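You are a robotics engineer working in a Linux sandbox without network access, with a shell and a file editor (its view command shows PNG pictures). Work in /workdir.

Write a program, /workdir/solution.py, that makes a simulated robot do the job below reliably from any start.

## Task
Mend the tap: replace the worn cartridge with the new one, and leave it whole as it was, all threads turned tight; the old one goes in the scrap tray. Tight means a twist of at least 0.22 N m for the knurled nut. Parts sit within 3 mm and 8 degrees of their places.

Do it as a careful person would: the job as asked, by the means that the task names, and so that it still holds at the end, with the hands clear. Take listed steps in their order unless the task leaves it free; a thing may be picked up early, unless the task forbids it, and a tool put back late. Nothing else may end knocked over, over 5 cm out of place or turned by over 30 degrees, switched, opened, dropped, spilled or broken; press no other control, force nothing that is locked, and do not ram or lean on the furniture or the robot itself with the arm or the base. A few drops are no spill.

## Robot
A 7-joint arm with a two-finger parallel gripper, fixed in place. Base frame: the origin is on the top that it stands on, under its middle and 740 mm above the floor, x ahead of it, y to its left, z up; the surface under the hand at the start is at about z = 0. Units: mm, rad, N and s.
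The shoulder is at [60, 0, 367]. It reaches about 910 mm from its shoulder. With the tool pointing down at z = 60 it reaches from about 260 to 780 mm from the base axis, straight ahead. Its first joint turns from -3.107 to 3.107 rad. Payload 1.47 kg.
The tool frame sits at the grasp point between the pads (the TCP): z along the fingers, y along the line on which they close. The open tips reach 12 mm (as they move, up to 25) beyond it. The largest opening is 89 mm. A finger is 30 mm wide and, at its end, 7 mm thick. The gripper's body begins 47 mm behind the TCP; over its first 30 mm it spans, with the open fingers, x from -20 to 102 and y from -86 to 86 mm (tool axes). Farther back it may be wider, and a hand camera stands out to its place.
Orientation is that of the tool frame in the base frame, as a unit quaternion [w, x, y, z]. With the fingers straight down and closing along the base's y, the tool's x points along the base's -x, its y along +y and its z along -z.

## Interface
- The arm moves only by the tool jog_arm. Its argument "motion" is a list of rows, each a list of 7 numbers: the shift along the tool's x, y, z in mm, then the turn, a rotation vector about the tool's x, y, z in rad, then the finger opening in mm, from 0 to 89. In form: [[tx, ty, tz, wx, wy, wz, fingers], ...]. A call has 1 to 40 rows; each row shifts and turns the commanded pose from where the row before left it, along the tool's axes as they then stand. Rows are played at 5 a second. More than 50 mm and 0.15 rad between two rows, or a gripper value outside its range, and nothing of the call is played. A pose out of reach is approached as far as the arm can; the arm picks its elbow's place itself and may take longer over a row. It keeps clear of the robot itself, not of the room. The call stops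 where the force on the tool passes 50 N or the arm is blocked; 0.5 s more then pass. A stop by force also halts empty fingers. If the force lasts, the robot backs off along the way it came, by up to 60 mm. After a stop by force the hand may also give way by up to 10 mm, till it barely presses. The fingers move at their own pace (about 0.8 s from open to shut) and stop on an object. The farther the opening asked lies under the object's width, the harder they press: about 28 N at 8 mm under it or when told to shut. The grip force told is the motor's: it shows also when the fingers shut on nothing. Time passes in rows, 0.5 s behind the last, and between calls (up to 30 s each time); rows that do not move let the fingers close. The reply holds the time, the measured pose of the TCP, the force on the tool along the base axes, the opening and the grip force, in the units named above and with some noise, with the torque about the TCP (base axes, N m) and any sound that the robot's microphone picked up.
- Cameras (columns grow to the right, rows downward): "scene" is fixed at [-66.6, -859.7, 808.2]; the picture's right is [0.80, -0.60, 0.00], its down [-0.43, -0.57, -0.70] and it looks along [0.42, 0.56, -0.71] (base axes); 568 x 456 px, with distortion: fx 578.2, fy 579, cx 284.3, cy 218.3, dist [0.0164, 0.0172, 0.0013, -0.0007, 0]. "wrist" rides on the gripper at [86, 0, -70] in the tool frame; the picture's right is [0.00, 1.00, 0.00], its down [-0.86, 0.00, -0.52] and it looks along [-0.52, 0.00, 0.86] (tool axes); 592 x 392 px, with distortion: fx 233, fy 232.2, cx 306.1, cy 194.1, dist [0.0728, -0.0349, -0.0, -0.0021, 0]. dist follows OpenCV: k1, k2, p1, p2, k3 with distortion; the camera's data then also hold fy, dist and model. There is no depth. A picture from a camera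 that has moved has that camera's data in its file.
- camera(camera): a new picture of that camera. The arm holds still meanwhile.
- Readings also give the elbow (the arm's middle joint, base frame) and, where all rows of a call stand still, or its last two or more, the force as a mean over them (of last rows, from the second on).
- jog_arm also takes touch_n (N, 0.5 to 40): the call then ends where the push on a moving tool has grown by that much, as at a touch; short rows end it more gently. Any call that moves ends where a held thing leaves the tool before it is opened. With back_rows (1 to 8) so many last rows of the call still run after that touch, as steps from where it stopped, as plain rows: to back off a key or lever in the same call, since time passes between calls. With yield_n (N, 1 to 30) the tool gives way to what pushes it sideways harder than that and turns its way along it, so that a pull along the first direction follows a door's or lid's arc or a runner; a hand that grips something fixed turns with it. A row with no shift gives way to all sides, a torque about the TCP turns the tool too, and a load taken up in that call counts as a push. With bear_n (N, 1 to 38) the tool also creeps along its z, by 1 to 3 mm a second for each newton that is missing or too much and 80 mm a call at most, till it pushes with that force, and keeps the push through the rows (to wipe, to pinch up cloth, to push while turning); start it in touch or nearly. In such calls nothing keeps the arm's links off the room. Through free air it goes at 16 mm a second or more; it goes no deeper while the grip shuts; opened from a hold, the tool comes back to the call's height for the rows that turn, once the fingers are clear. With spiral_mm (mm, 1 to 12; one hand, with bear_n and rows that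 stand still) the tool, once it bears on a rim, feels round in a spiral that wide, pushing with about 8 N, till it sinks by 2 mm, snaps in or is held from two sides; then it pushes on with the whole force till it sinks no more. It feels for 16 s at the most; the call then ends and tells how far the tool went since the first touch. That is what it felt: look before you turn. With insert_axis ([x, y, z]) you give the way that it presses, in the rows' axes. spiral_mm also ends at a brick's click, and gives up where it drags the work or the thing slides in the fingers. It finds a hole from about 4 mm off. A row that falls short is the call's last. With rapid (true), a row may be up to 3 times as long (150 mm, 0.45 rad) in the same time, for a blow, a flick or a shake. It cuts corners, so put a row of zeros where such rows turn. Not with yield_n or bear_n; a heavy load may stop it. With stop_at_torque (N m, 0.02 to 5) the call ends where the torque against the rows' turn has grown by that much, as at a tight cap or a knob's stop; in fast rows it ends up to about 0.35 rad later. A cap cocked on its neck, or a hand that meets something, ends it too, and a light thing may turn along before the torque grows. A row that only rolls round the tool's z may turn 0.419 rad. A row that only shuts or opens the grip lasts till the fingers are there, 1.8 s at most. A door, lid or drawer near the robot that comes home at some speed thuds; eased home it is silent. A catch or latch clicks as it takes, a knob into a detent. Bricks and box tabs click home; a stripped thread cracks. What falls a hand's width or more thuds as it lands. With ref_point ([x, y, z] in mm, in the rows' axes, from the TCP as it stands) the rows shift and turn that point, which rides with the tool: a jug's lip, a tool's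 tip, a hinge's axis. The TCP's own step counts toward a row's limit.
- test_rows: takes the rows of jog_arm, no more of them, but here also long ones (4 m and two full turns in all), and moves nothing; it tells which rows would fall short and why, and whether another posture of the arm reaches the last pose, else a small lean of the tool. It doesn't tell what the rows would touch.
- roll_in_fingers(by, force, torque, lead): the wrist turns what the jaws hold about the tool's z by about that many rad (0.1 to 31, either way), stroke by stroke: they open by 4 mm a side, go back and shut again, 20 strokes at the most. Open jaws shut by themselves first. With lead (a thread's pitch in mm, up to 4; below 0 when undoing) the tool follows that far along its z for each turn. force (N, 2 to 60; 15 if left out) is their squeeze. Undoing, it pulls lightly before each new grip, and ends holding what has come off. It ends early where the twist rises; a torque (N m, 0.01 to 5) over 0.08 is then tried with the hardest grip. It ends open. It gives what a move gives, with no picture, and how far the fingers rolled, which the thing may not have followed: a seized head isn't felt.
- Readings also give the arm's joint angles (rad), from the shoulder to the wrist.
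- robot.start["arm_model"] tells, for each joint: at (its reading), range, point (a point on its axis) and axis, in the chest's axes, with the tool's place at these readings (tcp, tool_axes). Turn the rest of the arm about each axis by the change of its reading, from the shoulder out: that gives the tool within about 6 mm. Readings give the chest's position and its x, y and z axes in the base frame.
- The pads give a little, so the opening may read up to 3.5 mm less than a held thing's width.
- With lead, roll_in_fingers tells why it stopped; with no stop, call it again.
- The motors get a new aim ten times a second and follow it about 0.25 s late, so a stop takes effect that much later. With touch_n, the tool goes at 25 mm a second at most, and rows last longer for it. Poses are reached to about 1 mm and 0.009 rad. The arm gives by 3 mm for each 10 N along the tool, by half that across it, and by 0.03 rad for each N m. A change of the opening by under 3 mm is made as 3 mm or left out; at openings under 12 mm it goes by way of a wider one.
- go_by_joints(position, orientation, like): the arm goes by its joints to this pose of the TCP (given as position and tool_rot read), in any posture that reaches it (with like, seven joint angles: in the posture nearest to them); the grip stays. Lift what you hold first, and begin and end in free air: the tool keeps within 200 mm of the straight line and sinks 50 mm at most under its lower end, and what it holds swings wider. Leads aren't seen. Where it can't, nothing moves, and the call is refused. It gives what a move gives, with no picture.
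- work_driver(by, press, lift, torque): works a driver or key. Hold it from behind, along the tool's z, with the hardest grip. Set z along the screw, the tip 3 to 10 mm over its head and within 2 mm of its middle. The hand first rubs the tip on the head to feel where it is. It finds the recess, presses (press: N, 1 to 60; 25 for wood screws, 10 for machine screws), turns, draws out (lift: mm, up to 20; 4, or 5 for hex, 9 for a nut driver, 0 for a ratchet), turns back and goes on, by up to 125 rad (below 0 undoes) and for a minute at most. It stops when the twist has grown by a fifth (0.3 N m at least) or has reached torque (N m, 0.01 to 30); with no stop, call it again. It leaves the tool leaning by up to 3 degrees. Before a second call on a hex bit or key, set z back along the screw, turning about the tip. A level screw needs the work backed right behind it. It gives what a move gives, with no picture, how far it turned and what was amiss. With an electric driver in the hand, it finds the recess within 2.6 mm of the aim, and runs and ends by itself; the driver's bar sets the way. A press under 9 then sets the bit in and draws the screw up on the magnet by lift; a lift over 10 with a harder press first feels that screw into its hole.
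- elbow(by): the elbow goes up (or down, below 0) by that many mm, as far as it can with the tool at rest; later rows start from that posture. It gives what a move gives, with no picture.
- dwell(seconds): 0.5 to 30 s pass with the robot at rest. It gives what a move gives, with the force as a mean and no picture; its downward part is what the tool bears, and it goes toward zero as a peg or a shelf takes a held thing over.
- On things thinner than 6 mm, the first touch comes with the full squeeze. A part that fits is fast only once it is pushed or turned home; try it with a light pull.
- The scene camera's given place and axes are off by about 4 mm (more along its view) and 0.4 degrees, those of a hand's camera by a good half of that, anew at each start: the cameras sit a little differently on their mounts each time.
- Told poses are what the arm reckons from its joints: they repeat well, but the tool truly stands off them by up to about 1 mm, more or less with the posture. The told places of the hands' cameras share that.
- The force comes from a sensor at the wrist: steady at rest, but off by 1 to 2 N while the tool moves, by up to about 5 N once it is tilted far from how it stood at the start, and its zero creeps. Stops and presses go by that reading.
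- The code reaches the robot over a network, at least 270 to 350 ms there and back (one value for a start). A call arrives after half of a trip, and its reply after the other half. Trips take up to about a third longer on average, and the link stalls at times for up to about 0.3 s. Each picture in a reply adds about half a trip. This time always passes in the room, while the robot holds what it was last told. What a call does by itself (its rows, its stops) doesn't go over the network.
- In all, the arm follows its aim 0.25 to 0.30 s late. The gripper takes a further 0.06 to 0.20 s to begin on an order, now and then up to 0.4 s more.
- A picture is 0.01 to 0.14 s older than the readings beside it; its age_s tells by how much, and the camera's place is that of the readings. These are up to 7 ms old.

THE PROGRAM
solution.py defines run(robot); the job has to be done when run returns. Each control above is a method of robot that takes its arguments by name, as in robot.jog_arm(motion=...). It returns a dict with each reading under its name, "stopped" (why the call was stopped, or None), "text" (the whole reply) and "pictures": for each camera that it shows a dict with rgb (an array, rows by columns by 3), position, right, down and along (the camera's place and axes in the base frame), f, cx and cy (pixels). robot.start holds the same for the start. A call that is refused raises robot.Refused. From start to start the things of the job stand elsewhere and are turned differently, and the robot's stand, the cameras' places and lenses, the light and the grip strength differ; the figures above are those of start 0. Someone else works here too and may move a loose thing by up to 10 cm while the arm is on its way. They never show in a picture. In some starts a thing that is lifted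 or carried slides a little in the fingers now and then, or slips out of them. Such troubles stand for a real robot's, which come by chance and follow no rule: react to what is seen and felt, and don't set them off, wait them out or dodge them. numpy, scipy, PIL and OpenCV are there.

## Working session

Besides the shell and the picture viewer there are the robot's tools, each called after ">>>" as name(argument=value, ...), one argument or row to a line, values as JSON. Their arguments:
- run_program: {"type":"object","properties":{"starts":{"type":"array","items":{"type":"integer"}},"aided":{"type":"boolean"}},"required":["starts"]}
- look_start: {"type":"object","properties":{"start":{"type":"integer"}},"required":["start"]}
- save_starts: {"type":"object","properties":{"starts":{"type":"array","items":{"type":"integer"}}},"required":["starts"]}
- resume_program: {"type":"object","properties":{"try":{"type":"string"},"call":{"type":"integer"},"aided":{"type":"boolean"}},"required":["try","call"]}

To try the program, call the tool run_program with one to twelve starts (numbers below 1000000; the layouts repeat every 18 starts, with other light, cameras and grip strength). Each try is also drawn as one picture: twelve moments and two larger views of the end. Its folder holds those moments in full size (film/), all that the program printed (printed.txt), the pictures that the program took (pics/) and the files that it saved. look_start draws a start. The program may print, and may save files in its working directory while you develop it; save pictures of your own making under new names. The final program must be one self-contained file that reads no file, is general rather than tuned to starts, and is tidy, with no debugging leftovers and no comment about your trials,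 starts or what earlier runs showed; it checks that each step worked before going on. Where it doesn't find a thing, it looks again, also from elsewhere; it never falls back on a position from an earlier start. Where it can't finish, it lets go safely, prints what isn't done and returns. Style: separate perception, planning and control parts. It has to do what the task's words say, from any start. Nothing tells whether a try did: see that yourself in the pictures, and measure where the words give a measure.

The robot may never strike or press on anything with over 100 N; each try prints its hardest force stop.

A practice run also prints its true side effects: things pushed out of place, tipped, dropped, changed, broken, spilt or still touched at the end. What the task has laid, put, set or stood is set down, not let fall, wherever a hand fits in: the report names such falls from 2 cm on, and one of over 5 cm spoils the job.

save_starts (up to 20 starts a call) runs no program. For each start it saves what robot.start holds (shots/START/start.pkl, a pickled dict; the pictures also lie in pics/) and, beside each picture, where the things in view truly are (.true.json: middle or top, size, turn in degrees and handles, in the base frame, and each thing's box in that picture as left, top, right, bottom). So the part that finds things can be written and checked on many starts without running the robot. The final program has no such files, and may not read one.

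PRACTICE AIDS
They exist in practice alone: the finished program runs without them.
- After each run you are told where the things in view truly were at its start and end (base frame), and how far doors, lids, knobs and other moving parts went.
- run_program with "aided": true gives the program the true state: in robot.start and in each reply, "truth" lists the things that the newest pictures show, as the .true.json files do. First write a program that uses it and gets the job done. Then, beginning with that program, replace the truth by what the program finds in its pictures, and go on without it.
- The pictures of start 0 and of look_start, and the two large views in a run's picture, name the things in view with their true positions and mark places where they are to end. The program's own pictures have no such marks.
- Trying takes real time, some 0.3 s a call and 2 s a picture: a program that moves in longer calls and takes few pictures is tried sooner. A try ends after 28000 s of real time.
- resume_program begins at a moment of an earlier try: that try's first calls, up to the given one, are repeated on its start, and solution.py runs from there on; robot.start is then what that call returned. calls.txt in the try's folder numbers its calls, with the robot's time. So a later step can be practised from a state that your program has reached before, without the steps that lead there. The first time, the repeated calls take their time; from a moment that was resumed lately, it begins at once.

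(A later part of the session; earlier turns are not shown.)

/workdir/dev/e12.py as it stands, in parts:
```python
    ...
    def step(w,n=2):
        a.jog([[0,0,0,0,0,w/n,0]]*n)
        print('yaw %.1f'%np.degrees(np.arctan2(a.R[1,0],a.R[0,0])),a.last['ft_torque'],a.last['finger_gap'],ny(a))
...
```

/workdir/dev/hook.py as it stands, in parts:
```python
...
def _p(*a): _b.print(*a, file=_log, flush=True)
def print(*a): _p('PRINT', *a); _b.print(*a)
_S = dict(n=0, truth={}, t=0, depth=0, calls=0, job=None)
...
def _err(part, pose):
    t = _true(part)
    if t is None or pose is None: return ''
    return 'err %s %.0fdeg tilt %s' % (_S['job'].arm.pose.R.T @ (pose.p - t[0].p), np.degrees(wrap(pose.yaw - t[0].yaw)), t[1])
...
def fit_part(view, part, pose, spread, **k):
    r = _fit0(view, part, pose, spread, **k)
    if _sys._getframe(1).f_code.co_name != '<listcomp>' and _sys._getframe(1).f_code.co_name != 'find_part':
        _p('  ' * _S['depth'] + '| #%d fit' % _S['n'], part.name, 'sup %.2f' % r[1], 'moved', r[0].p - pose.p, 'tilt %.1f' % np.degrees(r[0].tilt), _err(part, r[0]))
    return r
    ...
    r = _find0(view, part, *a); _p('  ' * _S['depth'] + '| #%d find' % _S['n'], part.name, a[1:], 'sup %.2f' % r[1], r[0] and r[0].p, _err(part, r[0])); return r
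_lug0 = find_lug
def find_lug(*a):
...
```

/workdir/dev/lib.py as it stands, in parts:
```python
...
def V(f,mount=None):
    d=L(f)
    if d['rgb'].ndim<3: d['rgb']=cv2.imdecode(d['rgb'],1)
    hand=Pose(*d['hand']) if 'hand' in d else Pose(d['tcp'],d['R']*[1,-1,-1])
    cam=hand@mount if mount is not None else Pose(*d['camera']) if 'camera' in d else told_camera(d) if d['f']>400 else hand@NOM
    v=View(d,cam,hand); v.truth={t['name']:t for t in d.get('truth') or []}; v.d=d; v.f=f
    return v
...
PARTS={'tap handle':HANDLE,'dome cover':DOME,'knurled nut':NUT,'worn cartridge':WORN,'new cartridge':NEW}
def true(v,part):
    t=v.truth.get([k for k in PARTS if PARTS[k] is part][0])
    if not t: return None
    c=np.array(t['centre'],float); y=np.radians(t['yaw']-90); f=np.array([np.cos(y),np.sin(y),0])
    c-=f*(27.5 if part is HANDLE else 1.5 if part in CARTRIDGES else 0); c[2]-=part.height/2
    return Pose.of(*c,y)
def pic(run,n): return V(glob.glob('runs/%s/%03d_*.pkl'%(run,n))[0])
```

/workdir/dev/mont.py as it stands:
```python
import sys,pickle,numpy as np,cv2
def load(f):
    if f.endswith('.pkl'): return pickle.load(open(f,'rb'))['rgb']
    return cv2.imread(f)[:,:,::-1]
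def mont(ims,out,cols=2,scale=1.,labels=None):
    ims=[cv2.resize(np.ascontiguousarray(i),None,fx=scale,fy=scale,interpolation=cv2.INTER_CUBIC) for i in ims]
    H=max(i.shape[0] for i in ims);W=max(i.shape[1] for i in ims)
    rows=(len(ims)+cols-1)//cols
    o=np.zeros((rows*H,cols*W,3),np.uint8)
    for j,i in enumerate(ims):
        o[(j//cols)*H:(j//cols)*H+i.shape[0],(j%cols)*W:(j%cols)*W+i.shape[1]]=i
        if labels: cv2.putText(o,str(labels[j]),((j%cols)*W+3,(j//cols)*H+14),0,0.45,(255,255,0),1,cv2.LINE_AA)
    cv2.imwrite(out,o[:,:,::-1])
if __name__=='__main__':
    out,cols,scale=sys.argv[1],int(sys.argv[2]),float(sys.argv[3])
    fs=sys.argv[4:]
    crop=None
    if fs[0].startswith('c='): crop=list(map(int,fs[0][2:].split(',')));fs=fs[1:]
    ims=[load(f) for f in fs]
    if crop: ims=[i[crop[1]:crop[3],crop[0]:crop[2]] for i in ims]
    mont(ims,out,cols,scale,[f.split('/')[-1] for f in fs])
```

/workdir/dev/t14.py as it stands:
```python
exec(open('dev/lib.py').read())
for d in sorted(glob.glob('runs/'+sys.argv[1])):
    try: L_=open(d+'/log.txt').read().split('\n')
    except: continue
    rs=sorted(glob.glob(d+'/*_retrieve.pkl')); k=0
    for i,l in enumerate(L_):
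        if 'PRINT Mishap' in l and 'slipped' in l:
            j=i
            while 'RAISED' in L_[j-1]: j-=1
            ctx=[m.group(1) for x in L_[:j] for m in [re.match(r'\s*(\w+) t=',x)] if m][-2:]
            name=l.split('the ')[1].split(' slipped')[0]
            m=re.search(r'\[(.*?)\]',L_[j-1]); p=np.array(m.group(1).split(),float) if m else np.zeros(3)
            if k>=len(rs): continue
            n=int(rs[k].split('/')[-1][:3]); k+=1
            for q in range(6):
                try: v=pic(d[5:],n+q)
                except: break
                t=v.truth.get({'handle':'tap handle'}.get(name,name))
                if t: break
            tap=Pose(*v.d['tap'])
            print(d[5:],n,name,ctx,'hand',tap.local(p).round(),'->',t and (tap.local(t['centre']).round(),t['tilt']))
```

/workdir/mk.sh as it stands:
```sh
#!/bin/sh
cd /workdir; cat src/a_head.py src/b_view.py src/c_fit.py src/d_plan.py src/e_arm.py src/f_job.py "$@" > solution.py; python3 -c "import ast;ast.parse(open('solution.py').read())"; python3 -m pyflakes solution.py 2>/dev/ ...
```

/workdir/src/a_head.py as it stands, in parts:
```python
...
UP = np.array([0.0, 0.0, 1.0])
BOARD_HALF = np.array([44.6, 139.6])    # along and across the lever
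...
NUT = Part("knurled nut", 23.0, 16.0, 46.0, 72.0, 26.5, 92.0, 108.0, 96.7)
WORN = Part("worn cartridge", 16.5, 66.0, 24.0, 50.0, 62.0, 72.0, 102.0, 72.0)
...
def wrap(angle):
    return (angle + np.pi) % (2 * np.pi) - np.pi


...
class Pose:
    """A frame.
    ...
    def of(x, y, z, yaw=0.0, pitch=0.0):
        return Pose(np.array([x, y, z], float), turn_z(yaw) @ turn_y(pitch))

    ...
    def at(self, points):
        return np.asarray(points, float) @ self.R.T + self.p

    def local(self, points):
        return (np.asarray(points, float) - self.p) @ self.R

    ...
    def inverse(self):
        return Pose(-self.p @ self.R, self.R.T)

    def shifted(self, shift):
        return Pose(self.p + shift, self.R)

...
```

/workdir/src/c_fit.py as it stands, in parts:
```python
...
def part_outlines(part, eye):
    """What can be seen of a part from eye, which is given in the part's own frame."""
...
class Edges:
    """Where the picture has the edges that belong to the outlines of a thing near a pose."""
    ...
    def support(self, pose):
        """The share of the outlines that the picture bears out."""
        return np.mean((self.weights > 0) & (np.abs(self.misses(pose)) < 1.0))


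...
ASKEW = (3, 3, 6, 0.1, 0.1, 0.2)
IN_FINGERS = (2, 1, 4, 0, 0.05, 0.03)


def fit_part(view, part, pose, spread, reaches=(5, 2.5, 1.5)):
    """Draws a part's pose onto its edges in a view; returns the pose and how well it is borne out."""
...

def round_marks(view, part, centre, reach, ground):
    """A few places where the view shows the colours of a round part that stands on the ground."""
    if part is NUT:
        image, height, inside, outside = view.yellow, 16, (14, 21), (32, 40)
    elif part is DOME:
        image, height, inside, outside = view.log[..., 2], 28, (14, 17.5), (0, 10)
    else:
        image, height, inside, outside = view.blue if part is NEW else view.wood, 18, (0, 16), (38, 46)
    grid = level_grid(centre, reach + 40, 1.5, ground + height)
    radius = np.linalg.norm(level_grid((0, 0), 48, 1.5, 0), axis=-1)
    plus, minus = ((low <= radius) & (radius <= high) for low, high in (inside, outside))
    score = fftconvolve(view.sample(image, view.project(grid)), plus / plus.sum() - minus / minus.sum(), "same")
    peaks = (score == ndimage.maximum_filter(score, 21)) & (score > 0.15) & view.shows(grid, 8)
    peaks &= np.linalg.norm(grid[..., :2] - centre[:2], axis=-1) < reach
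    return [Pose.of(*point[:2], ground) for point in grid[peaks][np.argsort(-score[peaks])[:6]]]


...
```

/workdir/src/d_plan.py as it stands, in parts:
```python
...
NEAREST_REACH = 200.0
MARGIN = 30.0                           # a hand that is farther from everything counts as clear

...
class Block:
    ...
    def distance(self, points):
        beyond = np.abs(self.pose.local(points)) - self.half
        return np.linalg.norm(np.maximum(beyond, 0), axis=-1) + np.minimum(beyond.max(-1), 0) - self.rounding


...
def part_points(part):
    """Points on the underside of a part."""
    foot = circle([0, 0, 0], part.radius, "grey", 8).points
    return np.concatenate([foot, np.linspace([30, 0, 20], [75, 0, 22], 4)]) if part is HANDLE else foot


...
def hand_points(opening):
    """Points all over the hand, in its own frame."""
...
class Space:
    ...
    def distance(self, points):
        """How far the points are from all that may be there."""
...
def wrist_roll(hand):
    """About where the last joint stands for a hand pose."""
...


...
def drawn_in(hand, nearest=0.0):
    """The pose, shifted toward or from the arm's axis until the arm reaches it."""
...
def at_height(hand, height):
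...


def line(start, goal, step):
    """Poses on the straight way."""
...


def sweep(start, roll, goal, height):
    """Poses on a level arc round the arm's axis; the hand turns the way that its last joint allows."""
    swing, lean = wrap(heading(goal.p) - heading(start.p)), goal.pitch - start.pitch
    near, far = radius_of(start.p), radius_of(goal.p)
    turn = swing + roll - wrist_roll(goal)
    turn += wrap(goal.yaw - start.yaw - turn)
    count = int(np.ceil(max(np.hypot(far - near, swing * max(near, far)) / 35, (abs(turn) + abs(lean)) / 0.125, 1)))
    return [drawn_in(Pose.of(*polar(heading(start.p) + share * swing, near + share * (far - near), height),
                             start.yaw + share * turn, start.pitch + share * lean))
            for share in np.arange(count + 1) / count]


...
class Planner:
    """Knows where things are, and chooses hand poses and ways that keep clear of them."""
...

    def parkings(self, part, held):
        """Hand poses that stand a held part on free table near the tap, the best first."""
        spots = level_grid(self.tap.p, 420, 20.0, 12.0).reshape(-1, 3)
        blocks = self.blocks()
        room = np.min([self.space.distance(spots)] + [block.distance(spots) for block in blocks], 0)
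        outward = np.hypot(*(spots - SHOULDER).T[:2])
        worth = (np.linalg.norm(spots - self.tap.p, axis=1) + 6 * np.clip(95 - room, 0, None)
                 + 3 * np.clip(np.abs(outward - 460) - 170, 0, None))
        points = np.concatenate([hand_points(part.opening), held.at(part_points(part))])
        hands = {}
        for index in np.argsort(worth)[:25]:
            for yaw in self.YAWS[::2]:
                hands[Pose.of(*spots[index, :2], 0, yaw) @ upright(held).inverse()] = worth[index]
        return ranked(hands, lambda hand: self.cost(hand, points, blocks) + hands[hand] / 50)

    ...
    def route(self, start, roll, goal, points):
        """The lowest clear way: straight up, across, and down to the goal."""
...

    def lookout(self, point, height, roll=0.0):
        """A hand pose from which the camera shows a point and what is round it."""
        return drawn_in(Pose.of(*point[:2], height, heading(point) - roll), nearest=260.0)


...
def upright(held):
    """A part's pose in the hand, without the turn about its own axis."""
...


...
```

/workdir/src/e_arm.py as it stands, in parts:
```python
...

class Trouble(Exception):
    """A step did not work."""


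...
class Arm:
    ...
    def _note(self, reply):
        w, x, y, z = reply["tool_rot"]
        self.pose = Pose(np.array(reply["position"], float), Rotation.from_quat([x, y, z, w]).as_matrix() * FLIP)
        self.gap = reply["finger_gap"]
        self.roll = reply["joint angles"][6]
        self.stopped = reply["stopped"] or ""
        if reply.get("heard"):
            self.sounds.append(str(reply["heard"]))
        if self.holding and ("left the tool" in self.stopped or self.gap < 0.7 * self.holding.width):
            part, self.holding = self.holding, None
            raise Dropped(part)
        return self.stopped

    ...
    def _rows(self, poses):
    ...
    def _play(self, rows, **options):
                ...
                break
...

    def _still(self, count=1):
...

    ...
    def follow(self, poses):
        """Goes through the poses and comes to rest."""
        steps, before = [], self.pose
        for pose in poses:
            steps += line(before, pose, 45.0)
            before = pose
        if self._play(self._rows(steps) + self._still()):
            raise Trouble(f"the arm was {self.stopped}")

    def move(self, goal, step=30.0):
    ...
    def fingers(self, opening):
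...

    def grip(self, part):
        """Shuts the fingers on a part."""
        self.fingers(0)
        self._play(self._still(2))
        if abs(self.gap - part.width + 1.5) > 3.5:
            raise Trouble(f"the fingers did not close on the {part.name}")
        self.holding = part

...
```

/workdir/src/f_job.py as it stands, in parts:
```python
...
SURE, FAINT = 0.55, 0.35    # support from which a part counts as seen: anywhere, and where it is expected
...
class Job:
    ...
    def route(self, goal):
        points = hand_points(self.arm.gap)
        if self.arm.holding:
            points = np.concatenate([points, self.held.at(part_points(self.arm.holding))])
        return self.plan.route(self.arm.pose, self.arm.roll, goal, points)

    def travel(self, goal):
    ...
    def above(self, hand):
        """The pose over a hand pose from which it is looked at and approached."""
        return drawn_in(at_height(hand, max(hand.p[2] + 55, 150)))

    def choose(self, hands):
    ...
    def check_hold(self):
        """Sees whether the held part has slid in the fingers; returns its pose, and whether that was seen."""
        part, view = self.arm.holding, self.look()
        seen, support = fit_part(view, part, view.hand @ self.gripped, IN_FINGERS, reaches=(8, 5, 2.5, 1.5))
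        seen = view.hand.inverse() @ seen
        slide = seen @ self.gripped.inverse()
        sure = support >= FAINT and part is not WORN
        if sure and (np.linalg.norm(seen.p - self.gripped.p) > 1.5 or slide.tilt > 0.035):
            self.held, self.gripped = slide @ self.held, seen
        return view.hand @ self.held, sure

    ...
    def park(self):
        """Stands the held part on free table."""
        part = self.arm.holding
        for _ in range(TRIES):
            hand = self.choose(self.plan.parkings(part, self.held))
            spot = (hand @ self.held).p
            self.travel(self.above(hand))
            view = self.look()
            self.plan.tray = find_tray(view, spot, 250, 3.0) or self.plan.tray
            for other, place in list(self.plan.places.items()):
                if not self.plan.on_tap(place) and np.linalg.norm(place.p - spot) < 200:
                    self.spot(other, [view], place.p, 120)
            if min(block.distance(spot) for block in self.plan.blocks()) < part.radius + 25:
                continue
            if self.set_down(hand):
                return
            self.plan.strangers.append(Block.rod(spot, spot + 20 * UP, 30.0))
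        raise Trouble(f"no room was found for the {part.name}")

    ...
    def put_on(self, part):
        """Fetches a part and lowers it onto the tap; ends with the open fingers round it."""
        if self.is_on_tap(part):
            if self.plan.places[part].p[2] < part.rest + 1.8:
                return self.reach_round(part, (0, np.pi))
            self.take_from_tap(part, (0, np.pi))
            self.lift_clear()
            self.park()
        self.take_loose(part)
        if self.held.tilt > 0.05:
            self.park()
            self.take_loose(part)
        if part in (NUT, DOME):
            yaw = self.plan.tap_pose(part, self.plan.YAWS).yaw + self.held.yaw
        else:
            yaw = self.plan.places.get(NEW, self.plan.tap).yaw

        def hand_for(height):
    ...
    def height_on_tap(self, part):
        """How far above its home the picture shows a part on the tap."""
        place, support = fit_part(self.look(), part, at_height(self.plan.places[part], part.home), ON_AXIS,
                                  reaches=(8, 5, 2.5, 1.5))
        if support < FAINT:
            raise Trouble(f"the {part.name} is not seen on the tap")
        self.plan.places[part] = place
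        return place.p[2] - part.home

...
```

View /tmp/m.png

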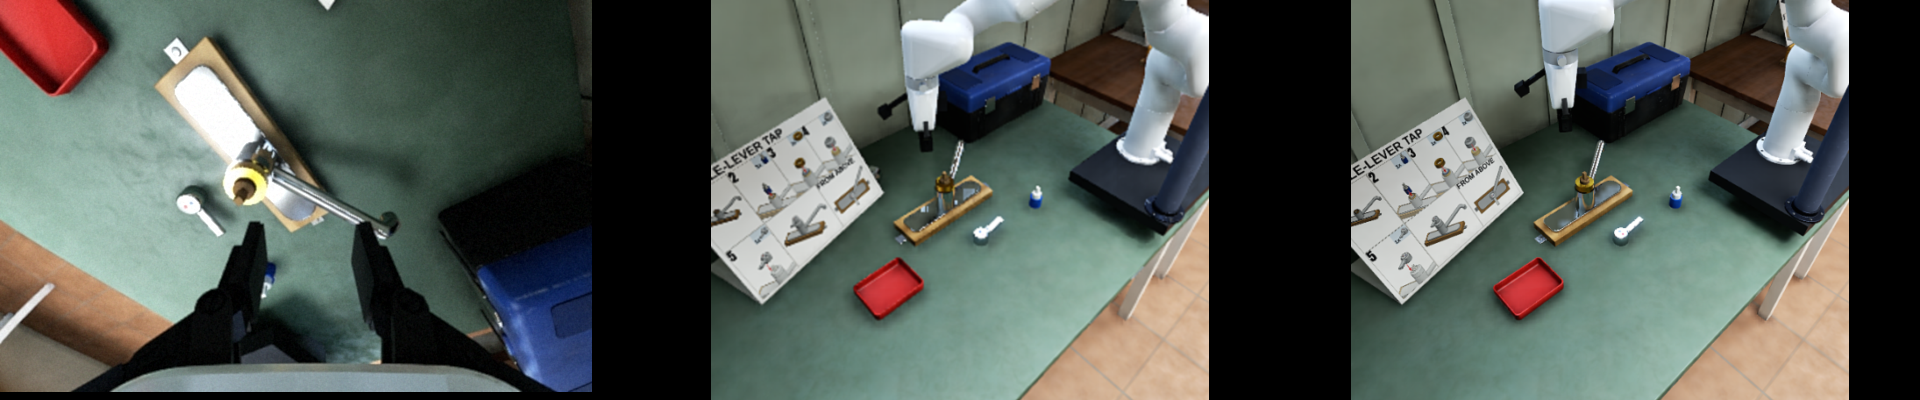

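```bash
cd /workdir; cp -r src /tmp/src_025; python3 - <<'E'
import re
def sub(f,a,b,n=1):
    s=open(f).read(); assert s.count(a)>=1,(f,a); open(f,'w').write(s.replace(a,b) if n==0 else s.replace(a,b,n))
P='src/d_plan.py'
sub(P,'''def sweep(start, roll, goal, height):''','''def sweep(start, roll, goal, height, step=35.0):''')
sub(P,'''swing * max(near, far)) / 35,''','''swing * max(near, far)) / step,''')
sub(P,'''    def lookout(self, point, height, roll=0.0):''','''    def lowest(self, poses, points, margins, floor):
        """For each pose, the lowest height from which up the points keep their margins."""
        heights, blocks = np.arange(floor, self.TRAVEL_HEIGHTS[-1], 6.0), self.blocks()
        lowest = []
        for pose in poses:
            stack = at_height(pose, 0).at(points) + heights[:, None, None] * UP
            room = np.min([self.space.distance(stack)] + [block.distance(stack) for block in blocks], 0)
            lowest.append(heights[np.any(room < margins, 1)].max(initial=floor - 6.0) + 6.0)
        return np.array(lowest)

    def carriage(self, start, roll, goal, part, held):
        """A low way for a held part, which crosses the board's edge by the shortest line."""
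        hand, load = hand_points(part.width), held.at(part_points(part))
        points, margins = np.concatenate([hand, load]), np.repeat([14.0, 7.0], [len(hand), len(load)])
        floor = CARRY_HEIGHT - min((load @ pose.R[2]).min() for pose in (start, goal))
        leaving, coming = (np.hypot(*((pose @ held).p - self.tap.p)[:2]) < 15 for pose in (start, goal))
        ways = []
        for side in (1, -1) if leaving != coming else (0,):
            aside = self.tap.R[:, 0] * side * (BOARD_HALF[0] + part.radius + 20)
            first, last = start.shifted(aside * leaving), goal.shifted(aside * coming)
            across = sweep(first, wrap(roll + wrap(wrist_roll(first) - wrist_roll(start))), last, floor, 18.0)
            poses = [start] + line(start, first, 30.0)[:-1] + across + line(last, goal, 30.0)
            heights = ndimage.maximum_filter1d(self.lowest(poses, points, margins, floor), 3)
            heights[-1] = max(heights[-1], goal.p[2])
            heights = np.minimum(np.maximum.accumulate(heights), np.maximum.accumulate(heights[::-1])[::-1])
            poses = [drawn_in(at_height(pose, height)) for pose, height in zip(poses, heights)]
            lengths = np.linalg.norm(np.diff([pose.p for pose in poses], axis=0), axis=1)
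            ways.append((lengths @ (heights[1:] - floor + 40), poses))
        poses = [start]
        for pose in min(ways, key=lambda way: way[0])[1] + [goal]:
            if np.linalg.norm(pose.p - poses[-1].p) > 3 or abs(wrap(pose.yaw - poses[-1].yaw)) > 0.02 or pose is goal:
                poses += line(poses[-1], pose, 36.0)
        return poses[1:]

    def lookout(self, point, height, roll=0.0):''')
sub(P,'''MARGIN = 30.0   ''','''CARRY_HEIGHT = 42.0                     # of a carried part over the table
MARGIN = 30.0   ''')
sub(P,'''    def parkings(self, part, held):
        """Hand poses that stand a held part on free table near the tap, the best first."""''','''    def parkings(self, part, held, start):
        """Hand poses that stand a held part on free table near the tap, the best first."""''')
sub(P,'''        worth = (np.linalg.norm(spots - self.tap.p, axis=1) + 6 * np.clip(95 - room, 0, None)
                 + 3 * np.clip(np.abs(outward - 460) - 170, 0, None))''','''        worth = (np.linalg.norm((spots - self.tap.p)[:, :2], axis=1) + 0.5 * np.abs(self.tap.local(spots)[:, 1])
                 + 6 * np.clip(90 - room, 0, None) + 3 * np.clip(np.abs(outward - 460) - 170, 0, None))''')
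sub(P,'''            for yaw in self.YAWS[::2]:
                hands[Pose.of(*spots[index, :2], 0, yaw) @ upright(held).inverse()] = worth[index]
''','''            for turn in wrap(self.YAWS[::2]):
                hand = Pose.of(*spots[index, :2], 0, start.yaw + turn) @ upright(held).inverse()
                hands[hand] = worth[index] + 30 * abs(turn)
''')
A='src/e_arm.py'
sub(A,'''        if self.holding and ("left the tool" in self.stopped or self.gap < 0.7 * self.holding.width):''','''        if self.holding and (SLIPPED in self.stopped or self.gap < self.opening + 2.5):''')
sub(A,'''

class Trouble''','''SLIPPED = "left the tool"
SQUEEZE = 7.5                           # by how much the fingers are told to close beyond a part's width


class Trouble''')
sub(A,'''        if self._play(self._rows(steps) + self._still()):
            raise Trouble(f"the arm was {self.stopped}")
''','''        if SLIPPED in self._play(self._rows(steps) + self._still()):    # fingers that only pressed have come off
            self.follow(steps[np.argmin([np.linalg.norm(step.p - self.pose.p) for step in steps]):])
        elif self.stopped:
            raise Trouble(f"the arm was {self.stopped.split(';')[0]}")
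''')
sub(A,'''        self.fingers(0)
        self._play(self._still(2))
        if abs(self.gap - part.width + 1.5) > 3.5:''','''        self.fingers(part.width - SQUEEZE)
        self._play(self._still(2))
        if abs(self.gap - part.width + 0.5) > 3.5:''')
J='src/f_job.py'
sub(J,'''        points = hand_points(self.arm.gap)
        if self.arm.holding:
            points = np.concatenate([points, self.held.at(part_points(self.arm.holding))])
        return self.plan.route(self.arm.pose, self.arm.roll, goal, points)
''','''        if self.arm.holding:
            return self.plan.carriage(self.arm.pose, self.arm.roll, goal, self.arm.holding, self.held)
        return self.plan.route(self.arm.pose, self.arm.roll, goal, hand_points(self.arm.gap))
''')
sub(J,'''        return drawn_in(at_height(hand, max(hand.p[2] + 55, 150)))
''','''        if self.arm.holding not in (None, WORN):
            return drawn_in(hand.shifted(UP * CARRY_HEIGHT))
        return drawn_in(at_height(hand, max(hand.p[2] + 55, 150)))
''')
sub(J,'self.plan.parkings(part, self.held)','self.plan.parkings(part, self.held, self.arm.pose)')
sub(J,'''        seen, support = fit_part(view, part, view.hand @ self.gripped, IN_FINGERS, reaches=(8, 5, 2.5, 1.5))
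        seen = view.hand.inverse() @ seen
        slide = seen @ self.gripped.inverse()
        sure = support >= FAINT and part is not WORN
        if sure and (np.linalg.norm(seen.p - self.gripped.p) > 1.5 or slide.tilt > 0.035):
            self.held, self.gripped = slide @ self.held, seen
''','''        seen, support = find_slide(view, part, view.hand @ self.gripped)
        seen = view.hand.inverse() @ seen
        slide = seen @ self.gripped.inverse()
        sure = support >= FAINT and part is not WORN
        if sure and (np.linalg.norm(seen.p - self.gripped.p) > 1.5 or slide.tilt > 0.01):
            self.held, self.gripped = slide @ self.held, seen
''')
sub(J,'self.held.tilt > 0.05','self.held.tilt > 0.1',0)
sub(J,'''        if support < FAINT:
            raise Trouble(f"the {part.name} is not seen on the tap")''','''        if support < FAINT * (0.5 if part is NUT else 1):      # the cartridge hides half of the nut
            raise Trouble(f"the {part.name} is not seen on the tap")''')
F='src/c_fit.py'
sub(F,'''IN_FINGERS = (2, 1, 4, 0, 0.05, 0.03)
''','''IN_FINGERS = (2, 1, 4, 0, 0.05, 0.03)
SLID = (3, 1, 4, 0, 0, 0.03)
''')
sub(F,'''def round_marks(''','''def find_slide(view, part, pose):
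    """The pose of a held part that may have slid or swung between the pads, and its support."""
    best = fit_part(view, part, pose, SLID)
    guesses = [pose.shifted(view.hand.R @ [x, 0, z]) for x in np.arange(-18, 19, 3) for z in np.arange(-18, 22, 3)]
    outlines = part_outlines(part, pose.local(view.camera.p))
    guesses.sort(key=lambda guess: -Edges(view, guess, outlines, 3).weights.sum())
    for guess, spread in [(guess, SLID) for guess in guesses[:4]] + [(guess, IN_FINGERS) for guess in guesses[:4]]:
        fit = fit_part(view, part, guess, spread, reaches=(5, 2.5, 1.5, 1.5))
        if fit[1] > best[1] + 0.12:
            best = fit
    return best


def round_marks(''')
E
cat > /tmp/a.py <<'E'
exec(open('dev/lib.py').read())
import time
for f in sorted(glob.glob('runs/02[345]*/*check_hold.pkl')):
    v=V(f); part={p.name:p for p in PARTS.values()}[v.d['holding']]
    if part is WORN: continue
    t=true(v,part)
    if t is None: continue
    h=v.hand@Pose(*v.d['held'])
    t0=time.time(); q,s=find_slide(v,part,h)
    e0=v.hand.R.T@(h.p-t.p); e=v.hand.R.T@(q.p-t.p)
    if np.linalg.norm(e0)>2.5 or np.linalg.norm(e)>2.2 or s<0.4: print(f[5:-15],part.name,'%.2f'%s,e0.round(1),e.round(1),'tilt %.1f'%np.degrees(q.tilt),'%.1fs'%(time.time()-t0))
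E
python3 /tmp/a.py
```

```text
023_start10/009 handle 0.78 [-1.   0.5 -0.2] [-1.5  1.1  3.3] tilt 0.7 0.5s
023_start10/012 dome cover 0.81 [-0.7  1.  -3.6] [0.3 1.  3.6] tilt 0.4 0.4s
023_start10/016 knurled nut 0.67 [1.2 0.4 0.9] [0.7 0.1 4.2] tilt 0.9 0.4s
023_start14/009 handle 0.57 [ 0.6  0.6 -0.5] [-1.9  0.4  2. ] tilt 0.2 0.6s
023_start14/012 dome cover 0.77 [ 0.1  0.5 -0.1] [0.8 0.5 3.5] tilt 0.3 0.3s
023_start2/009 handle 0.66 [-0.1 -0.1  0. ] [-2.3  0.1  1.3] tilt 0.2 0.6s
023_start2/012 dome cover 0.81 [-0.4  0.2  0.1] [0.4 0.3 3.7] tilt 0.4 0.3s
023_start2/016 knurled nut 0.83 [-0.7  0.4  1.1] [-0.2  0.5  4. ] tilt 0.3 0.3s
023_start2/025 new cartridge 0.71 [-1.2 -0.6  0.5] [ 0.5 -0.2  3.7] tilt 0.5 0.4s
023_start2/026 new cartridge 0.68 [-1.7 -0.  -0.2] [0.3 0.4 3.2] tilt 0.1 0.5s
023_start2/032 knurled nut 0.69 [-0.2 -0.7  0.1] [-0.3 -0.9  3.2] tilt 0.3 0.4s
023_start2/033 knurled nut 0.57 [0.2 0.6 0. ] [0.1 0.3 3.3] tilt 0.3 0.4s
023_start2/034 knurled nut 0.32 [ 0.2 -0.1  0.7] [1.8 0.1 4.5] tilt 0.2 0.4s
023_start4/009 handle 0.54 [ 1.  -0.4 -0.1] [ 1.2 -0.6  3.4] tilt 0.2 0.6s
023_start4/012 dome cover 0.77 [0.9 0.9 0.1] [1.4 0.9 3.4] tilt 0.5 0.3s
023_start4/025 new cartridge 0.66 [-0.9 -0.9  0.4] [ 0.7 -0.6  3. ] tilt 0.3 0.5s
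023_start4/026 new cartridge 0.68 [-2.3  0.3 -1.1] [ 0.1 -0.1  4.4] tilt 1.8 0.6s
023_start4/027 new cartridge 0.66 [-1.5 -0.4 -0.7] [ 1.1 -0.7  3.4] tilt 0.1 0.5s
023_start4/028 new cartridge 0.40 [-1.4 -0.4 -1.2] [ 0.9 -0.4  2.3] tilt 0.2 0.5s
023_start4/029 new cartridge 0.40 [-2.   0.2 -1.2] [-0.  -0.   2.2] tilt 0.3 0.5s
023_start5/009 handle 0.71 [ 0.5 -0.  -0.1] [-1.1  0.3  3.2] tilt 0.2 0.5s
023_start5/012 dome cover 0.75 [0.  0.4 0. ] [1.1 0.3 4. ] tilt 0.1 0.4s
023_start5/016 knurled nut 0.72 [-0.7 -0.3  0.3] [ 0.9 -0.1  4.2] tilt 0.9 0.4s
023_start5/025 new cartridge 0.71 [-1.9  0.2  0.2] [0.2 0.2 3.9] tilt 0.1 0.5s
023_start5/026 new cartridge 0.63 [-1.3 -0.2  0.3] [ 1.1 -0.3  4.5] tilt 0.1 0.5s
023_start5/027 new cartridge 0.63 [-1.9  0.2 -0.2] [0.8 0.1 4.6] tilt 0.2 0.5s
023_start5/028 new cartridge 0.40 [-1.2  0.3 -0.3] [1.3 0.1 4.3] tilt 0.4 0.5s
023_start5/029 new cartridge 0.44 [-1.7 -0.5 -0.4] [ 0.4 -0.4  3.6] tilt 0.5 0.5s
023_start8/009 handle 0.59 [-0.3 -0.6 -0.3] [-0.6 -0.6  3.3] tilt 0.4 0.7s
023_start8/012 dome cover 0.82 [-0.8  0.2 -0.2] [0.1 0.  3.5] tilt 0.2 0.4s
023_start8/016 knurled nut 0.77 [-0.1 -0.1  0.1] [ 0.3 -0.2  3.3] tilt 0.6 0.3s
024_start10/031 new cartridge 0.60 [-2.5  0.2 -0.8] [-1.7  0.2  0.1] tilt 0.5 0.6s
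024_start10/032 new cartridge 0.71 [-2.9  0.6 -0.8] [-1.8  0.6  0.2] tilt 0.4 0.5s
024_start10/033 new cartridge 0.37 [-0.6  0.9 -1.3] [-1.8  1.  -2.8] tilt 1.3 0.5s
024_start14/009 handle 0.54 [ 0.5 -0.3 -0.5] [-2.1 -0.4 -2.2] tilt 0.3 0.6s
024_start14/012 dome cover 0.74 [  0.1   0.9 -13.2] [-0.7  0.8 -0.1] tilt 0.3 0.4s
024_start2/009 handle 0.78 [-0.5  0.2  0.1] [-2.3 -0.1 -1.2] tilt 0.1 0.6s
024_start2/027 new cartridge 0.40 [-0.7  0.  -0.1] [-2.   0.1 -2.1] tilt 0.1 0.5s
024_start2/034 knurled nut 0.33 [ 0.3 -0.3  1. ] [-0.3 -0.2  0.4] tilt 0.4 0.3s
024_start4/012 dome cover 0.78 [ 1.   0.4 -4.6] [ 0.6  0.4 -1.2] tilt 0.1 0.4s
024_start4/016 knurled nut 0.73 [ 0.9 -0.2  4.8] [ 0.  -0.2 -1.5] tilt 0.3 0.4s
024_start4/034 knurled nut 0.44 [ 1.4 -0.4  2.4] [ 0.2 -0.5  0.2] tilt 0.2 0.4s
024_start5/009 handle 0.70 [-0.1  0.1 -0.1] [-2.4  0.4 -1. ] tilt 0.0 0.6s
024_start5/027 new cartridge 0.40 [-0.1 -0.8 -0.1] [-0.  -0.6  0.1] tilt 0.2 0.6s
024_start5/034 knurled nut 0.30 [-0.7 -0.3 -0.8] [-0.  -0.4  0.4] tilt 0.2 0.4s
024_start8/030 new cartridge 0.40 [-0.4 -0.6  0.1] [-0.6 -0.5 -0.6] tilt 0.2 0.5s
024_start8/040 knurled nut 0.30 [-0.3 -0.   0.6] [-0.7 -0.4 -0.3] tilt 0.1 0.4s
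025_start0/044 knurled nut 0.31 [-0.1 -0.1  0.7] [-0.5 -0.1  0.1] tilt 0.2 0.4s
025_start12/012 dome cover 0.81 [ -0.5  -0.2 -10.7] [-0.1 -0.2  0.4] tilt 0.2 0.4s
025_start12/028 new cartridge 0.47 [-1.5  0.1 -1.9] [-1.6  0.2 -2.1] tilt 0.7 0.5s
025_start12/051 handle 0.69 [-0.9  0.5  0.3] [-2.5  0.5 -0.6] tilt 0.0 0.5s
025_start15/077 handle 0.44 [ 2.5 -0.6  0.2] [ 1.8 -0.6 -0.2] tilt 0.3 0.6s
025_start15/079 handle 0.51 [ 1.8 -0.6 -1. ] [ 3.8 -0.2 -0.7] tilt 2.9 0.5s
025_start15/080 handle 0.46 [ 4.   0.1 -0.3] [ 4.6 -0.1  0.1] tilt 3.4 0.5s
025_start15/081 handle 0.55 [ 4.9 -0.2 -1.6] [ 1.7 -0.6 -0.7] tilt 0.4 0.6s
025_start16/037 new cartridge 0.46 [-0.2 -0.5  0. ] [-2.  -0.3 -2.5] tilt 0.2 0.6s
025_start16/044 knurled nut 0.40 [0.1 0.1 0.8] [-0.6  0.3  0.1] tilt 0.4 0.4s
```

```bash
cd /workdir; python3 - <<'E'
s=open('dev/hook.py').read()
s=s.replace("_lug0 = find_lug","""_slide0 = find_slide
def find_slide(view, part, pose):
    r = _slide0(view, part, pose); _p('  ' * _S['depth'] + '| #%d slide' % _S['n'], part.name, 'sup %.2f' % r[1], 'moved', view.hand.R.T @ (r[0].p - pose.p), 'tilt %.1f' % np.degrees(r[0].tilt), _err(part, r[0])); return r
_car0 = Planner.carriage
def _car(self, *a):
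    r = _car0(self, *a)
    if _sys._getframe(2).f_code.co_name == 'travel': _p('  ' * _S['depth'] + '| way', ' '.join('%d,%d,%d' % tuple(self.tap.local((q @ a[-1]).p)) for q in r))
    return r
Planner.carriage = _car
_lug0 = find_lug""").replace("and _sys._getframe(1).f_code.co_name != 'find_part'","and not _sys._getframe(1).f_code.co_name.startswith('find_')")
open('dev/hook.py','w').write(s)
E
./mk.sh dev/hook.py
```

```text
(no output)
```

>>> run_program(
  starts=[101,102,103,104,105,106],
  aided=true,
)

```text
start 101: the program ran to its end; ended at 706 s after 263 calls; force stops 0; side effects: none; picture: runs/027_start101/film.png
truly, at the start (base frame, mm): new cartridge middle [578.0, -9.0, 33.0], turned 134.0 degrees; dome cover middle [583.0, 195.0, 104.0], turned -135.0 degrees; tap handle middle [564.0, 214.0, 138.0], turned -135.0 degrees; scrap top [632.0, 419.0, 4.0], turned -146.0 degrees; tool box lid middle [459.0, -317.0, 167.0], turned to -0.0 degrees (shut 0.0, open 105.0); tool box middle [460.0, -318.0, 62.0], turned -135.0 degrees
truly, at the end (base frame, mm): dome cover middle [583.0, 195.0, 104.0], turned -150.0 degrees; tap handle middle [563.0, 213.0, 138.0], turned -132.0 degrees; worn cartridge middle [625.0, 421.0, 37.0], turned -120.0 degrees; scrap top [632.0, 419.0, 4.0], turned -146.0 degrees; scrap tray middle [632.0, 419.0, 13.0], turned -146.0 degrees; tap leaflet middle [983.0, 259.0, 133.0], turned -144.0 degrees
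truly, parts that move: tool box lid turns from 0 (shut) to 105 (open) degrees: -0 at the start, -0 to -0 on the way, -0 at the end
t 706.4 looks 65 cpu 42

start 102: the program ran to its end; ended at 1024 s after 319 calls; force stops 0; side effects: none; picture: runs/027_start102/film.png
truly, at the start (base frame, mm): new cartridge middle [153.0, -348.0, 33.0], turned 54.0 degrees; dome cover middle [200.0, -225.0, 104.0], turned -180.0 degrees; tap handle middle [200.0, -198.0, 138.0], turned -180.0 degrees; scrap top [511.0, -171.0, 4.0], turned 147.0 degrees
truly, at the end (base frame, mm): new cartridge middle [200.0, -223.0, 105.0], turned -179.0 degrees; knurled nut middle [200.0, -225.0, 100.0], turned 170.0 degrees; dome cover middle [120.0, -359.0, 27.0], turned -91.0 degrees; tap handle middle [340.0, -58.0, 16.0], turned -180.0 degrees; worn cartridge middle [519.0, -171.0, 37.0], turned -60.0 degrees; scrap top [511.0, -171.0, 4.0], turned 147.0 degrees
truly, parts that move: tool box lid turns from 0 (shut) to 105 (open) degrees: -0 at the start, -0 to -0 on the way, -0 at the end
Mishap: something is in the hand's way.
Mishap: the dome cover was not found.
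Mishap: the dome cover was not found.
Mishap: the dome cover was not found.
Mishap: the dome cover was not found.
EXC  self.search(part)
    ~~~~~~~~~~~^^^^^^
  File "solution.py", line 1506, in _w
    r = fn(self, *a, **k)
  File "solution.py", line 1095, in search
    raise Trouble(f"the {part.name} was not found")
<run_path>.Trouble: the dome cover was not found

t 1023.7 looks 108 cpu 101

start 103: the program ran to its end; ended at 675 s after 223 calls; force stops 0; side effects: none; picture: runs/027_start103/film.png
truly, at the start (base frame, mm): new cartridge middle [350.0, 50.0, 33.0], turned 148.0 degrees; dome cover middle [407.0, -53.0, 104.0], turned -135.0 degrees; tap handle middle [387.0, -34.0, 138.0], turned -135.0 degrees; scrap top [557.0, 192.0, 4.0], turned -121.0 degrees; scrap tray middle [557.0, 192.0, 13.0], turned -121.0 degrees
truly, at the end (base frame, mm): dome cover middle [407.0, -53.0, 104.0], turned -59.0 degrees; tap handle middle [387.0, -34.0, 138.0], turned -133.0 degrees; worn cartridge middle [539.0, 160.0, 37.0], turned 90.0 degrees; scrap top [557.0, 192.0, 4.0], turned -121.0 degrees; tap leaflet middle [672.0, -69.0, 133.0], turned -120.0 degrees; scrap tray middle [557.0, 192.0, 13.0], turned -121.0 degrees
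truly, parts that move: tool box lid turns from 0 (shut) to 105 (open) degrees: -0 at the start, -0 to -0 on the way, -0 at the end
t 674.5 looks 53 cpu 44

start 104: the program ran to its end; ended at 834 s after 251 calls; force stops 0; side effects: none; picture: runs/027_start104/film.png
truly, at the start (base frame, mm): new cartridge middle [278.0, -158.0, 33.0], turned 60.0 degrees; dome cover middle [442.0, -18.0, 104.0], turned -135.0 degrees; tap handle middle [423.0, 2.0, 138.0], turned -135.0 degrees; scrap top [680.0, 165.0, 4.0], turned -119.0 degrees; tap leaflet middle [794.0, -3.0, 133.0], turned -131.0 degrees
truly, at the end (base frame, mm): dome cover middle [442.0, -18.0, 104.0], turned -165.0 degrees; tap handle middle [422.0, 1.0, 138.0], turned -132.0 degrees; worn cartridge middle [664.0, 184.0, 37.0], turned 15.0 degrees; scrap top [680.0, 165.0, 4.0], turned -119.0 degrees; tap leaflet middle [794.0, -3.0, 133.0], turned -131.0 degrees; scrap tray middle [680.0, 165.0, 13.0], turned -119.0 degrees
truly, parts that move: tool box lid turns from 0 (shut) to 105 (open) degrees: -0 at the start, -0 to -0 on the way, -0 at the end
Mishap: the knurled nut slipped out of the fingers.
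Mishap: the handle slipped out of the fingers.
t 833.3 looks 60 cpu 41

start 105: the program ran to its end; ended at 674 s after 238 calls; force stops 0; side effects: none; picture: runs/027_start105/film.png
truly, at the start (base frame, mm): new cartridge middle [177.0, 298.0, 33.0], turned 72.0 degrees; dome cover middle [325.0, 500.0, 104.0], turned -90.0 degrees; tap handle middle [298.0, 500.0, 138.0], turned -90.0 degrees; scrap top [219.0, 761.0, 4.0], turned -90.0 degrees
truly, at the end (base frame, mm): dome cover middle [325.0, 500.0, 104.0], turned -106.0 degrees; tap handle middle [298.0, 500.0, 138.0], turned -90.0 degrees; worn cartridge middle [202.0, 723.0, 37.0], turned -57.0 degrees; scrap top [219.0, 761.0, 4.0], turned -90.0 degrees; scrap tray middle [219.0, 761.0, 13.0], turned -90.0 degrees; tap leaflet middle [528.0, 814.0, 133.0], turned -74.0 degrees
truly, parts that move: tool box lid turns from 0 (shut) to 105 (open) degrees: -0 at the start, -0 to -0 on the way, -0 at the end
Mishap: the knurled nut slipped out of the fingers.
t 674.3 looks 57 cpu 38

start 106: the program ran to its end; ended at 718 s after 243 calls; force stops 0; side effects: none; picture: runs/027_start106/film.png
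truly, at the start (base frame, mm): new cartridge middle [210.0, -112.0, 33.0], turned -170.0 degrees; dome cover middle [442.0, -18.0, 104.0], turned -135.0 degrees; tap handle middle [423.0, 2.0, 138.0], turned -135.0 degrees; scrap top [657.0, 234.0, 4.0], turned -133.0 degrees; tool box lid middle [318.0, -530.0, 167.0], turned to -0.0 degrees (shut 0.0, open 105.0)
truly, at the end (base frame, mm): new cartridge middle [210.0, -112.0, 33.0], turned -170.0 degrees; knurled nut middle [302.0, 184.0, 8.0], turned -129.0 degrees; dome cover middle [422.0, 162.0, 14.0], turned -135.0 degrees; tap handle middle [317.0, 76.0, 16.0], turned -75.0 degrees; worn cartridge middle [448.0, 108.0, 15.0], turned 160.0 degrees; scrap top [657.0, 234.0, 4.0], turned -133.0 degrees
truly, parts that move: tool box lid turns from 0 (shut) to 105 (open) degrees: -0 at the start, -0 to -0 on the way, -0 at the end
Mishap: the worn cartridge slipped out of the fingers.
Mishap: the worn cartridge was not found.
Mishap: the worn cartridge was not found.
Mishap: the worn cartridge was not found.
Mishap: the worn cartridge was not found.
EXC f.search(part)
    ~~~~~~~~~~~^^^^^^
  File "solution.py", line 1506, in _w
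    r = fn(self, *a, **k)
  File "solution.py", line 1095, in search
    raise Trouble(f"the {part.name} was not found")
<run_path>.Trouble: the worn cartridge was not found

t 717.0 looks 91 cpu 79
```

```bash
cd /workdir; python3 dev/t14.py '027*'; grep -h "| way" runs/027_start101/log.txt | cut -c1-420; grep -n -B32 -A6 "in the hand's way" runs/027_start102/log.txt | head -60 | cut -c1-160
```

```text
027_start104 15 knurled nut ['note_grip', 'lift_clear'] hand [  0.   0. 151.] -> (array([  0.,  -0., 104.]), 0)
027_start104 51 handle ['close_in', 'note_grip'] hand [143.   0.  67.] -> (array([150.,  14.,  16.]), 0)
027_start105 33 knurled nut ['close_in', 'note_grip'] hand [260.   2.  66.] -> (array([260.,   2.,   8.]), 0)
027_start106 18 worn cartridge ['choose', 'travel'] hand [324. 301.   0.] -> (array([ 85., -93.,  15.]), 90)
        | way 28,0,144 56,0,144 65,0,118 75,0,92 84,0,66 90,0,66 97,0,66 103,0,66 109,0,66 116,0,66 122,0,48 128,0,42 135,0,42 141,0,42 141,0,41
        | way -22,0,150 -45,0,150 -68,0,150 -79,0,132 -91,0,114 -96,2,90 -101,5,66 -111,10,48 -121,16,42 -131,21,42 -141,27,42 -141,27,41
        | way 29,0,150 58,0,150 72,0,135 87,0,120 95,-1,96 104,-2,72 121,-4,48 138,-5,42 155,-6,42 171,-6,42 188,-6,42 205,-5,42 221,-3,42 238,-1,42 254,0,42 254,0,41
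      | way 0,0,108 26,0,108 53,0,108 80,0,88 83,-15,88 85,-31,88 88,-46,88 91,-62,88 95,-78,88 99,-94,88 103,-110,88 108,-125,88 113,-141,88 118,-157,88 124,-173,88 130,-188,88 130,-188,88
          | way -140,148,71 -140,148,102 -132,146,120 -124,143,138 -108,139,144 -92,135,144 -75,132,144 -59,129,144 -44,127,138 -28,125,132 -23,125,108 -17,125,84 -12,124,60 2,124,42 17,124,42 32,125,42 47,127,42 62,129,42 76,131,42 90,134,42 103,137,42 117,141,42 130,146,42 142,150,42 155,156,42 155,156,41
        | way 149,143,42 144,131,42 139,119,42 134,107,42 129,95,42 123,83,42 118,71,42 112,59,42 106,47,42 100,35,42 94,23,42 87,11,42 81,0,66 67,0,87 54,0,108 27,0,108 0,0,117 0,0,117
        | way 238,-2,42 221,-4,42 205,-5,42 188,-6,48 171,-6,48 154,-6,48 138,-5,48 121,-4,48 104,-2,54 96,-1,87 87,0,120 73,0,135 58,0,150 29,0,150 0,0,150 0,0,146
        | way -129,20,41 -116,13,41 -103,6,47 -97,3,80 -91,0,113 -79,0,131 -68,0,149 -45,0,149 -22,0,149 0,0,149 0,0,146
        | way 135,0,42 128,0,42 122,0,54 116,0,66 109,0,66 103,0,66 97,0,66 90,0,66 84,0,66 75,0,92 65,0,118 56,0,144 28,0,144 0,0,152 0,0,152
157-        | #32 slide knurled nut sup 0.78 moved [ 1.3 -0.1  0.9] tilt 0.4 err [ 0.1 -0.4  0.6] -7deg tilt 0
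158-      check_hold t=426
159-        | #33 slide knurled nut sup 0.80 moved [-0.4  0.1 -0.3] tilt 0.4 err [-0.1 -0.4  0.5] -7deg tilt 0
160-      sink t=431 knurled nut
161-        | stop: stopped in row 22: TOUCH [ 199.1 -223.9  122. ] [ 0.7  0.1 -0.9] 45.9
162-        check_hold t=436
163-          | #34 slide knurled nut sup 0.43 moved [-0.   0.1  0.8] tilt 0.4 err [-0.5 -0.3  0.5] -7deg tilt 0
164-        -> [ 199.8 -225.3   96.2] y90 p0 r-2.6
165-    | stop: the twist at the wrist rose to the torque asked for [ 199.7 -224.6  118.5] [ 0.9  0.1 -1.3] 68.3
166-    height_on_tap t=544 knurled nut
167-      | #35 fit knurled nut sup 0.43 moved [0.  0.  0.3] tilt 0.0 err [-0.2 -0.2  0.3] 10deg tilt 0
168-      -> np.float64(0.2687133902264236)
169-  press_on t=547 dome cover
170-    put_on t=547 dome cover
171-      take_loose t=547 dome cover
172-        choose t=547 
173-          -> [ -40.4 -284.9   27. ] y120 p-0 r2.3
174-        travel t=549 [ -40.4 -284.9  150. ] y120 p-0 r2.3
175-        close_in t=555 dome cover [ -40.4 -284.9   27. ] y120 p-0 r2.3
176-          | #36 fit dome cover sup 0.74 moved [ 0.3 -0.1  0. ] tilt 0.0 err [0.  0.1 0. ] -0deg tilt 0
177-          | #37 fit dome cover sup 0.85 moved [-0.1 -0.7  0. ] tilt 0.0 err [-0.6  0.5  0. ] -0deg tilt 0
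178-          | #38 fit dome cover sup 0.91 moved [-0.3  0.6  0. ] tilt 0.0 err [0.1 0.4 0. ] -0deg tilt 0
179-          -> True
180-        note_grip t=564 dome cover [ -40.4 -285.1    0. ] y-150 p0 r0.7
181-          | #39 fit dome cover sup 0.89 moved [0.1 0.1 0. ] tilt 0.0 err [0.1 0.2 0. ] -0deg tilt 0
182-          | #39 fit dome cover sup 0.80 moved [-0.2  0.5  0.4] tilt 0.1 err [0.7 0.2 0.4] -0deg tilt 0
183-          held [  0.1  -0.1 -26.5] y90 p-0 r1.6 gap 52.5
184-      travel t=570 [ 199.8 -224.6  173.5] y-60 p-0 r0.0
185-        | way -61,225,47 -60,211,59 -59,205,86 -59,198,113 -57,185,137 -55,172,143 -51,159,143 -48,147,143 -44,135,143 -39,123,143 -34,112,143 -28,102,143 -
186-      check_hold t=580
187-        | #40 slide dome cover sup 0.37 moved [-14.2   0.2  -8.4] tilt 0.4 err [ 3.4  0.1 -5.4] -1deg tilt 60
188-      | stop: stopped in row 2: TOUCH [ 207.1 -235.8  174.1] [ 0.5  0.4 -1.5] 52.5
189:      RAISED Trouble something is in the hand's way
190:    RAISED Trouble something is in the hand's way
191:PRINT Mishap: something is in the hand's way.
192-  recover t=588 
193-    lift_clear t=588
194-    park t=590
195-      choose t=590 
196-        -> [ 119.7 -378.8   35. ] y-90 p-0 r0.2
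197-      travel t=590 [ 119.7 -378.8   77. ] y-90 p-0 r0.2
```

```bash
cd /workdir; grep -A0 "way -61,225" runs/027_start102/log.txt; sed -n 197,215p runs/027_start102/log.txt | cut -c1-160; python3 - <<'E'
exec(open('dev/lib.py').read())
ims=[]
for n in (39,40,41,42,43,44):
    v=pic('027_start102',n); ims.append(v.rgb.astype(np.uint8)); print(v.f,v.truth.get('dome cover'),v.hand.p)
mont(ims,'/tmp/m.png',3,1)
E
```

```text
        | way -61,225,47 -60,211,59 -59,205,86 -59,198,113 -57,185,137 -55,172,143 -51,159,143 -48,147,143 -44,135,143 -39,123,143 -34,112,143 -28,102,143 -22,91,143 -16,81,143 -9,72,143 -2,63,143 5,55,149 12,47,149 20,39,149 29,32,149 37,26,149 46,20,146 55,15,146 64,10,146 73,6,146 82,3,146 91,0,146 68,0,146 45,0,146 22,0,146 0,0,146 0,0,146
      travel t=590 [ 119.7 -378.8   77. ] y-90 p-0 r0.2
        | way 23,0,150 46,0,150 69,0,144 92,0,144 79,-2,144 66,-3,144 52,-3,144 39,-3,144 25,-2,144 11,0,144 -2,2,144 -16,6,144 -31,10,144 -45,16,144 -59,22,114
        ROLL -0.457 [183.9, -112.2, 612.9]
      set_down t=599 [ 119.7 -378.8   35. ] y-90 p-0 r0.2
        | stop: stopped in row 16: TOUCH [ 119.2 -378.5   36. ] [ 0.6  0.3 -0.9] 52.5
        | stop: stopped in row 3: TOUCH [ 119.2 -378.3   36. ] [ 0.4  0.4 -0.7] 52.5
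        check_hold t=607
          | #42 slide dome cover sup 0.29 moved [-0.9  0.1  0.9] tilt 0.1 err [  1.9  -0.6 -10.7] -179deg tilt 95
        -> True
  press_on t=612 dome cover
    put_on t=612 dome cover
      take_loose t=612 dome cover
        choose t=612 
          -> [ 119.3 -364.3   27. ] y-60 p-0 r-0.4
        travel t=614 [ 119.3 -364.3  150. ] y-60 p-0 r-0.4
        close_in t=616 dome cover [ 119.3 -364.3   27. ] y-60 p-0 r-0.4
          | #43 fit dome cover sup 0.27 moved [-2.5  1.4  0. ] tilt 0.0 err [  1.7  -4.8 -13. ] -179deg tilt 90
          spot t=618 dome cover   150
            | #44 find dome cover (150, 0.0) sup 0.50 [ 166.9 -233.6   -0. ] err [-84.9 103.6 -12.7] -179deg tilt 90
runs/027_start102/039_note_grip.pkl {'name': 'dome cover', 'centre': [-40.0, -285.0, 14.0], 'size': [53.0, 53.0, 28.0], 'yaw': -60.0, 'tilt': 0, 'foot_top_z': [0.0, 28.0]} [ -40.3 -285.2   26.5]
runs/027_start102/040_check_hold.pkl {'name': 'dome cover', 'centre': [192.0, -209.0, 160.0], 'size': [53.0, 53.0, 28.0], 'yaw': 121.0, 'tilt': 60, 'foot_top_z': [130.0, 191.0]} [ 200.3 -223.7  175.2]
runs/027_start102/041_park.pkl {'name': 'dome cover', 'centre': [121.0, -362.0, 68.0], 'size': [53.0, 53.0, 28.0], 'yaw': -91.0, 'tilt': 95, 'foot_top_z': [41.0, 96.0]} [ 119.6 -378.5   77.4]
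runs/027_start102/042_check_hold.pkl {'name': 'dome cover', 'centre': [120.0, -362.0, 27.0], 'size': [53.0, 53.0, 28.0], 'yaw': -91.0, 'tilt': 95, 'foot_top_z': [-1.0, 54.0]} [ 119.2 -378.3   36. ]
runs/027_start102/043_close_in.pkl {'name': 'dome cover', 'centre': [120.0, -359.0, 27.0], 'size': [53.0, 53.0, 28.0], 'yaw': -91.0, 'tilt': 90, 'foot_top_z': [1.0, 53.0]} [ 119.8 -364.6  150.2]
runs/027_start102/044_close_in.pkl {'name': 'dome cover', 'centre': [120.0, -359.0, 27.0], 'size': [53.0, 53.0, 28.0], 'yaw': -91.0, 'tilt': 90, 'foot_top_z': [1.0, 53.0]} [ 119.2 -363.9  150.1]
```

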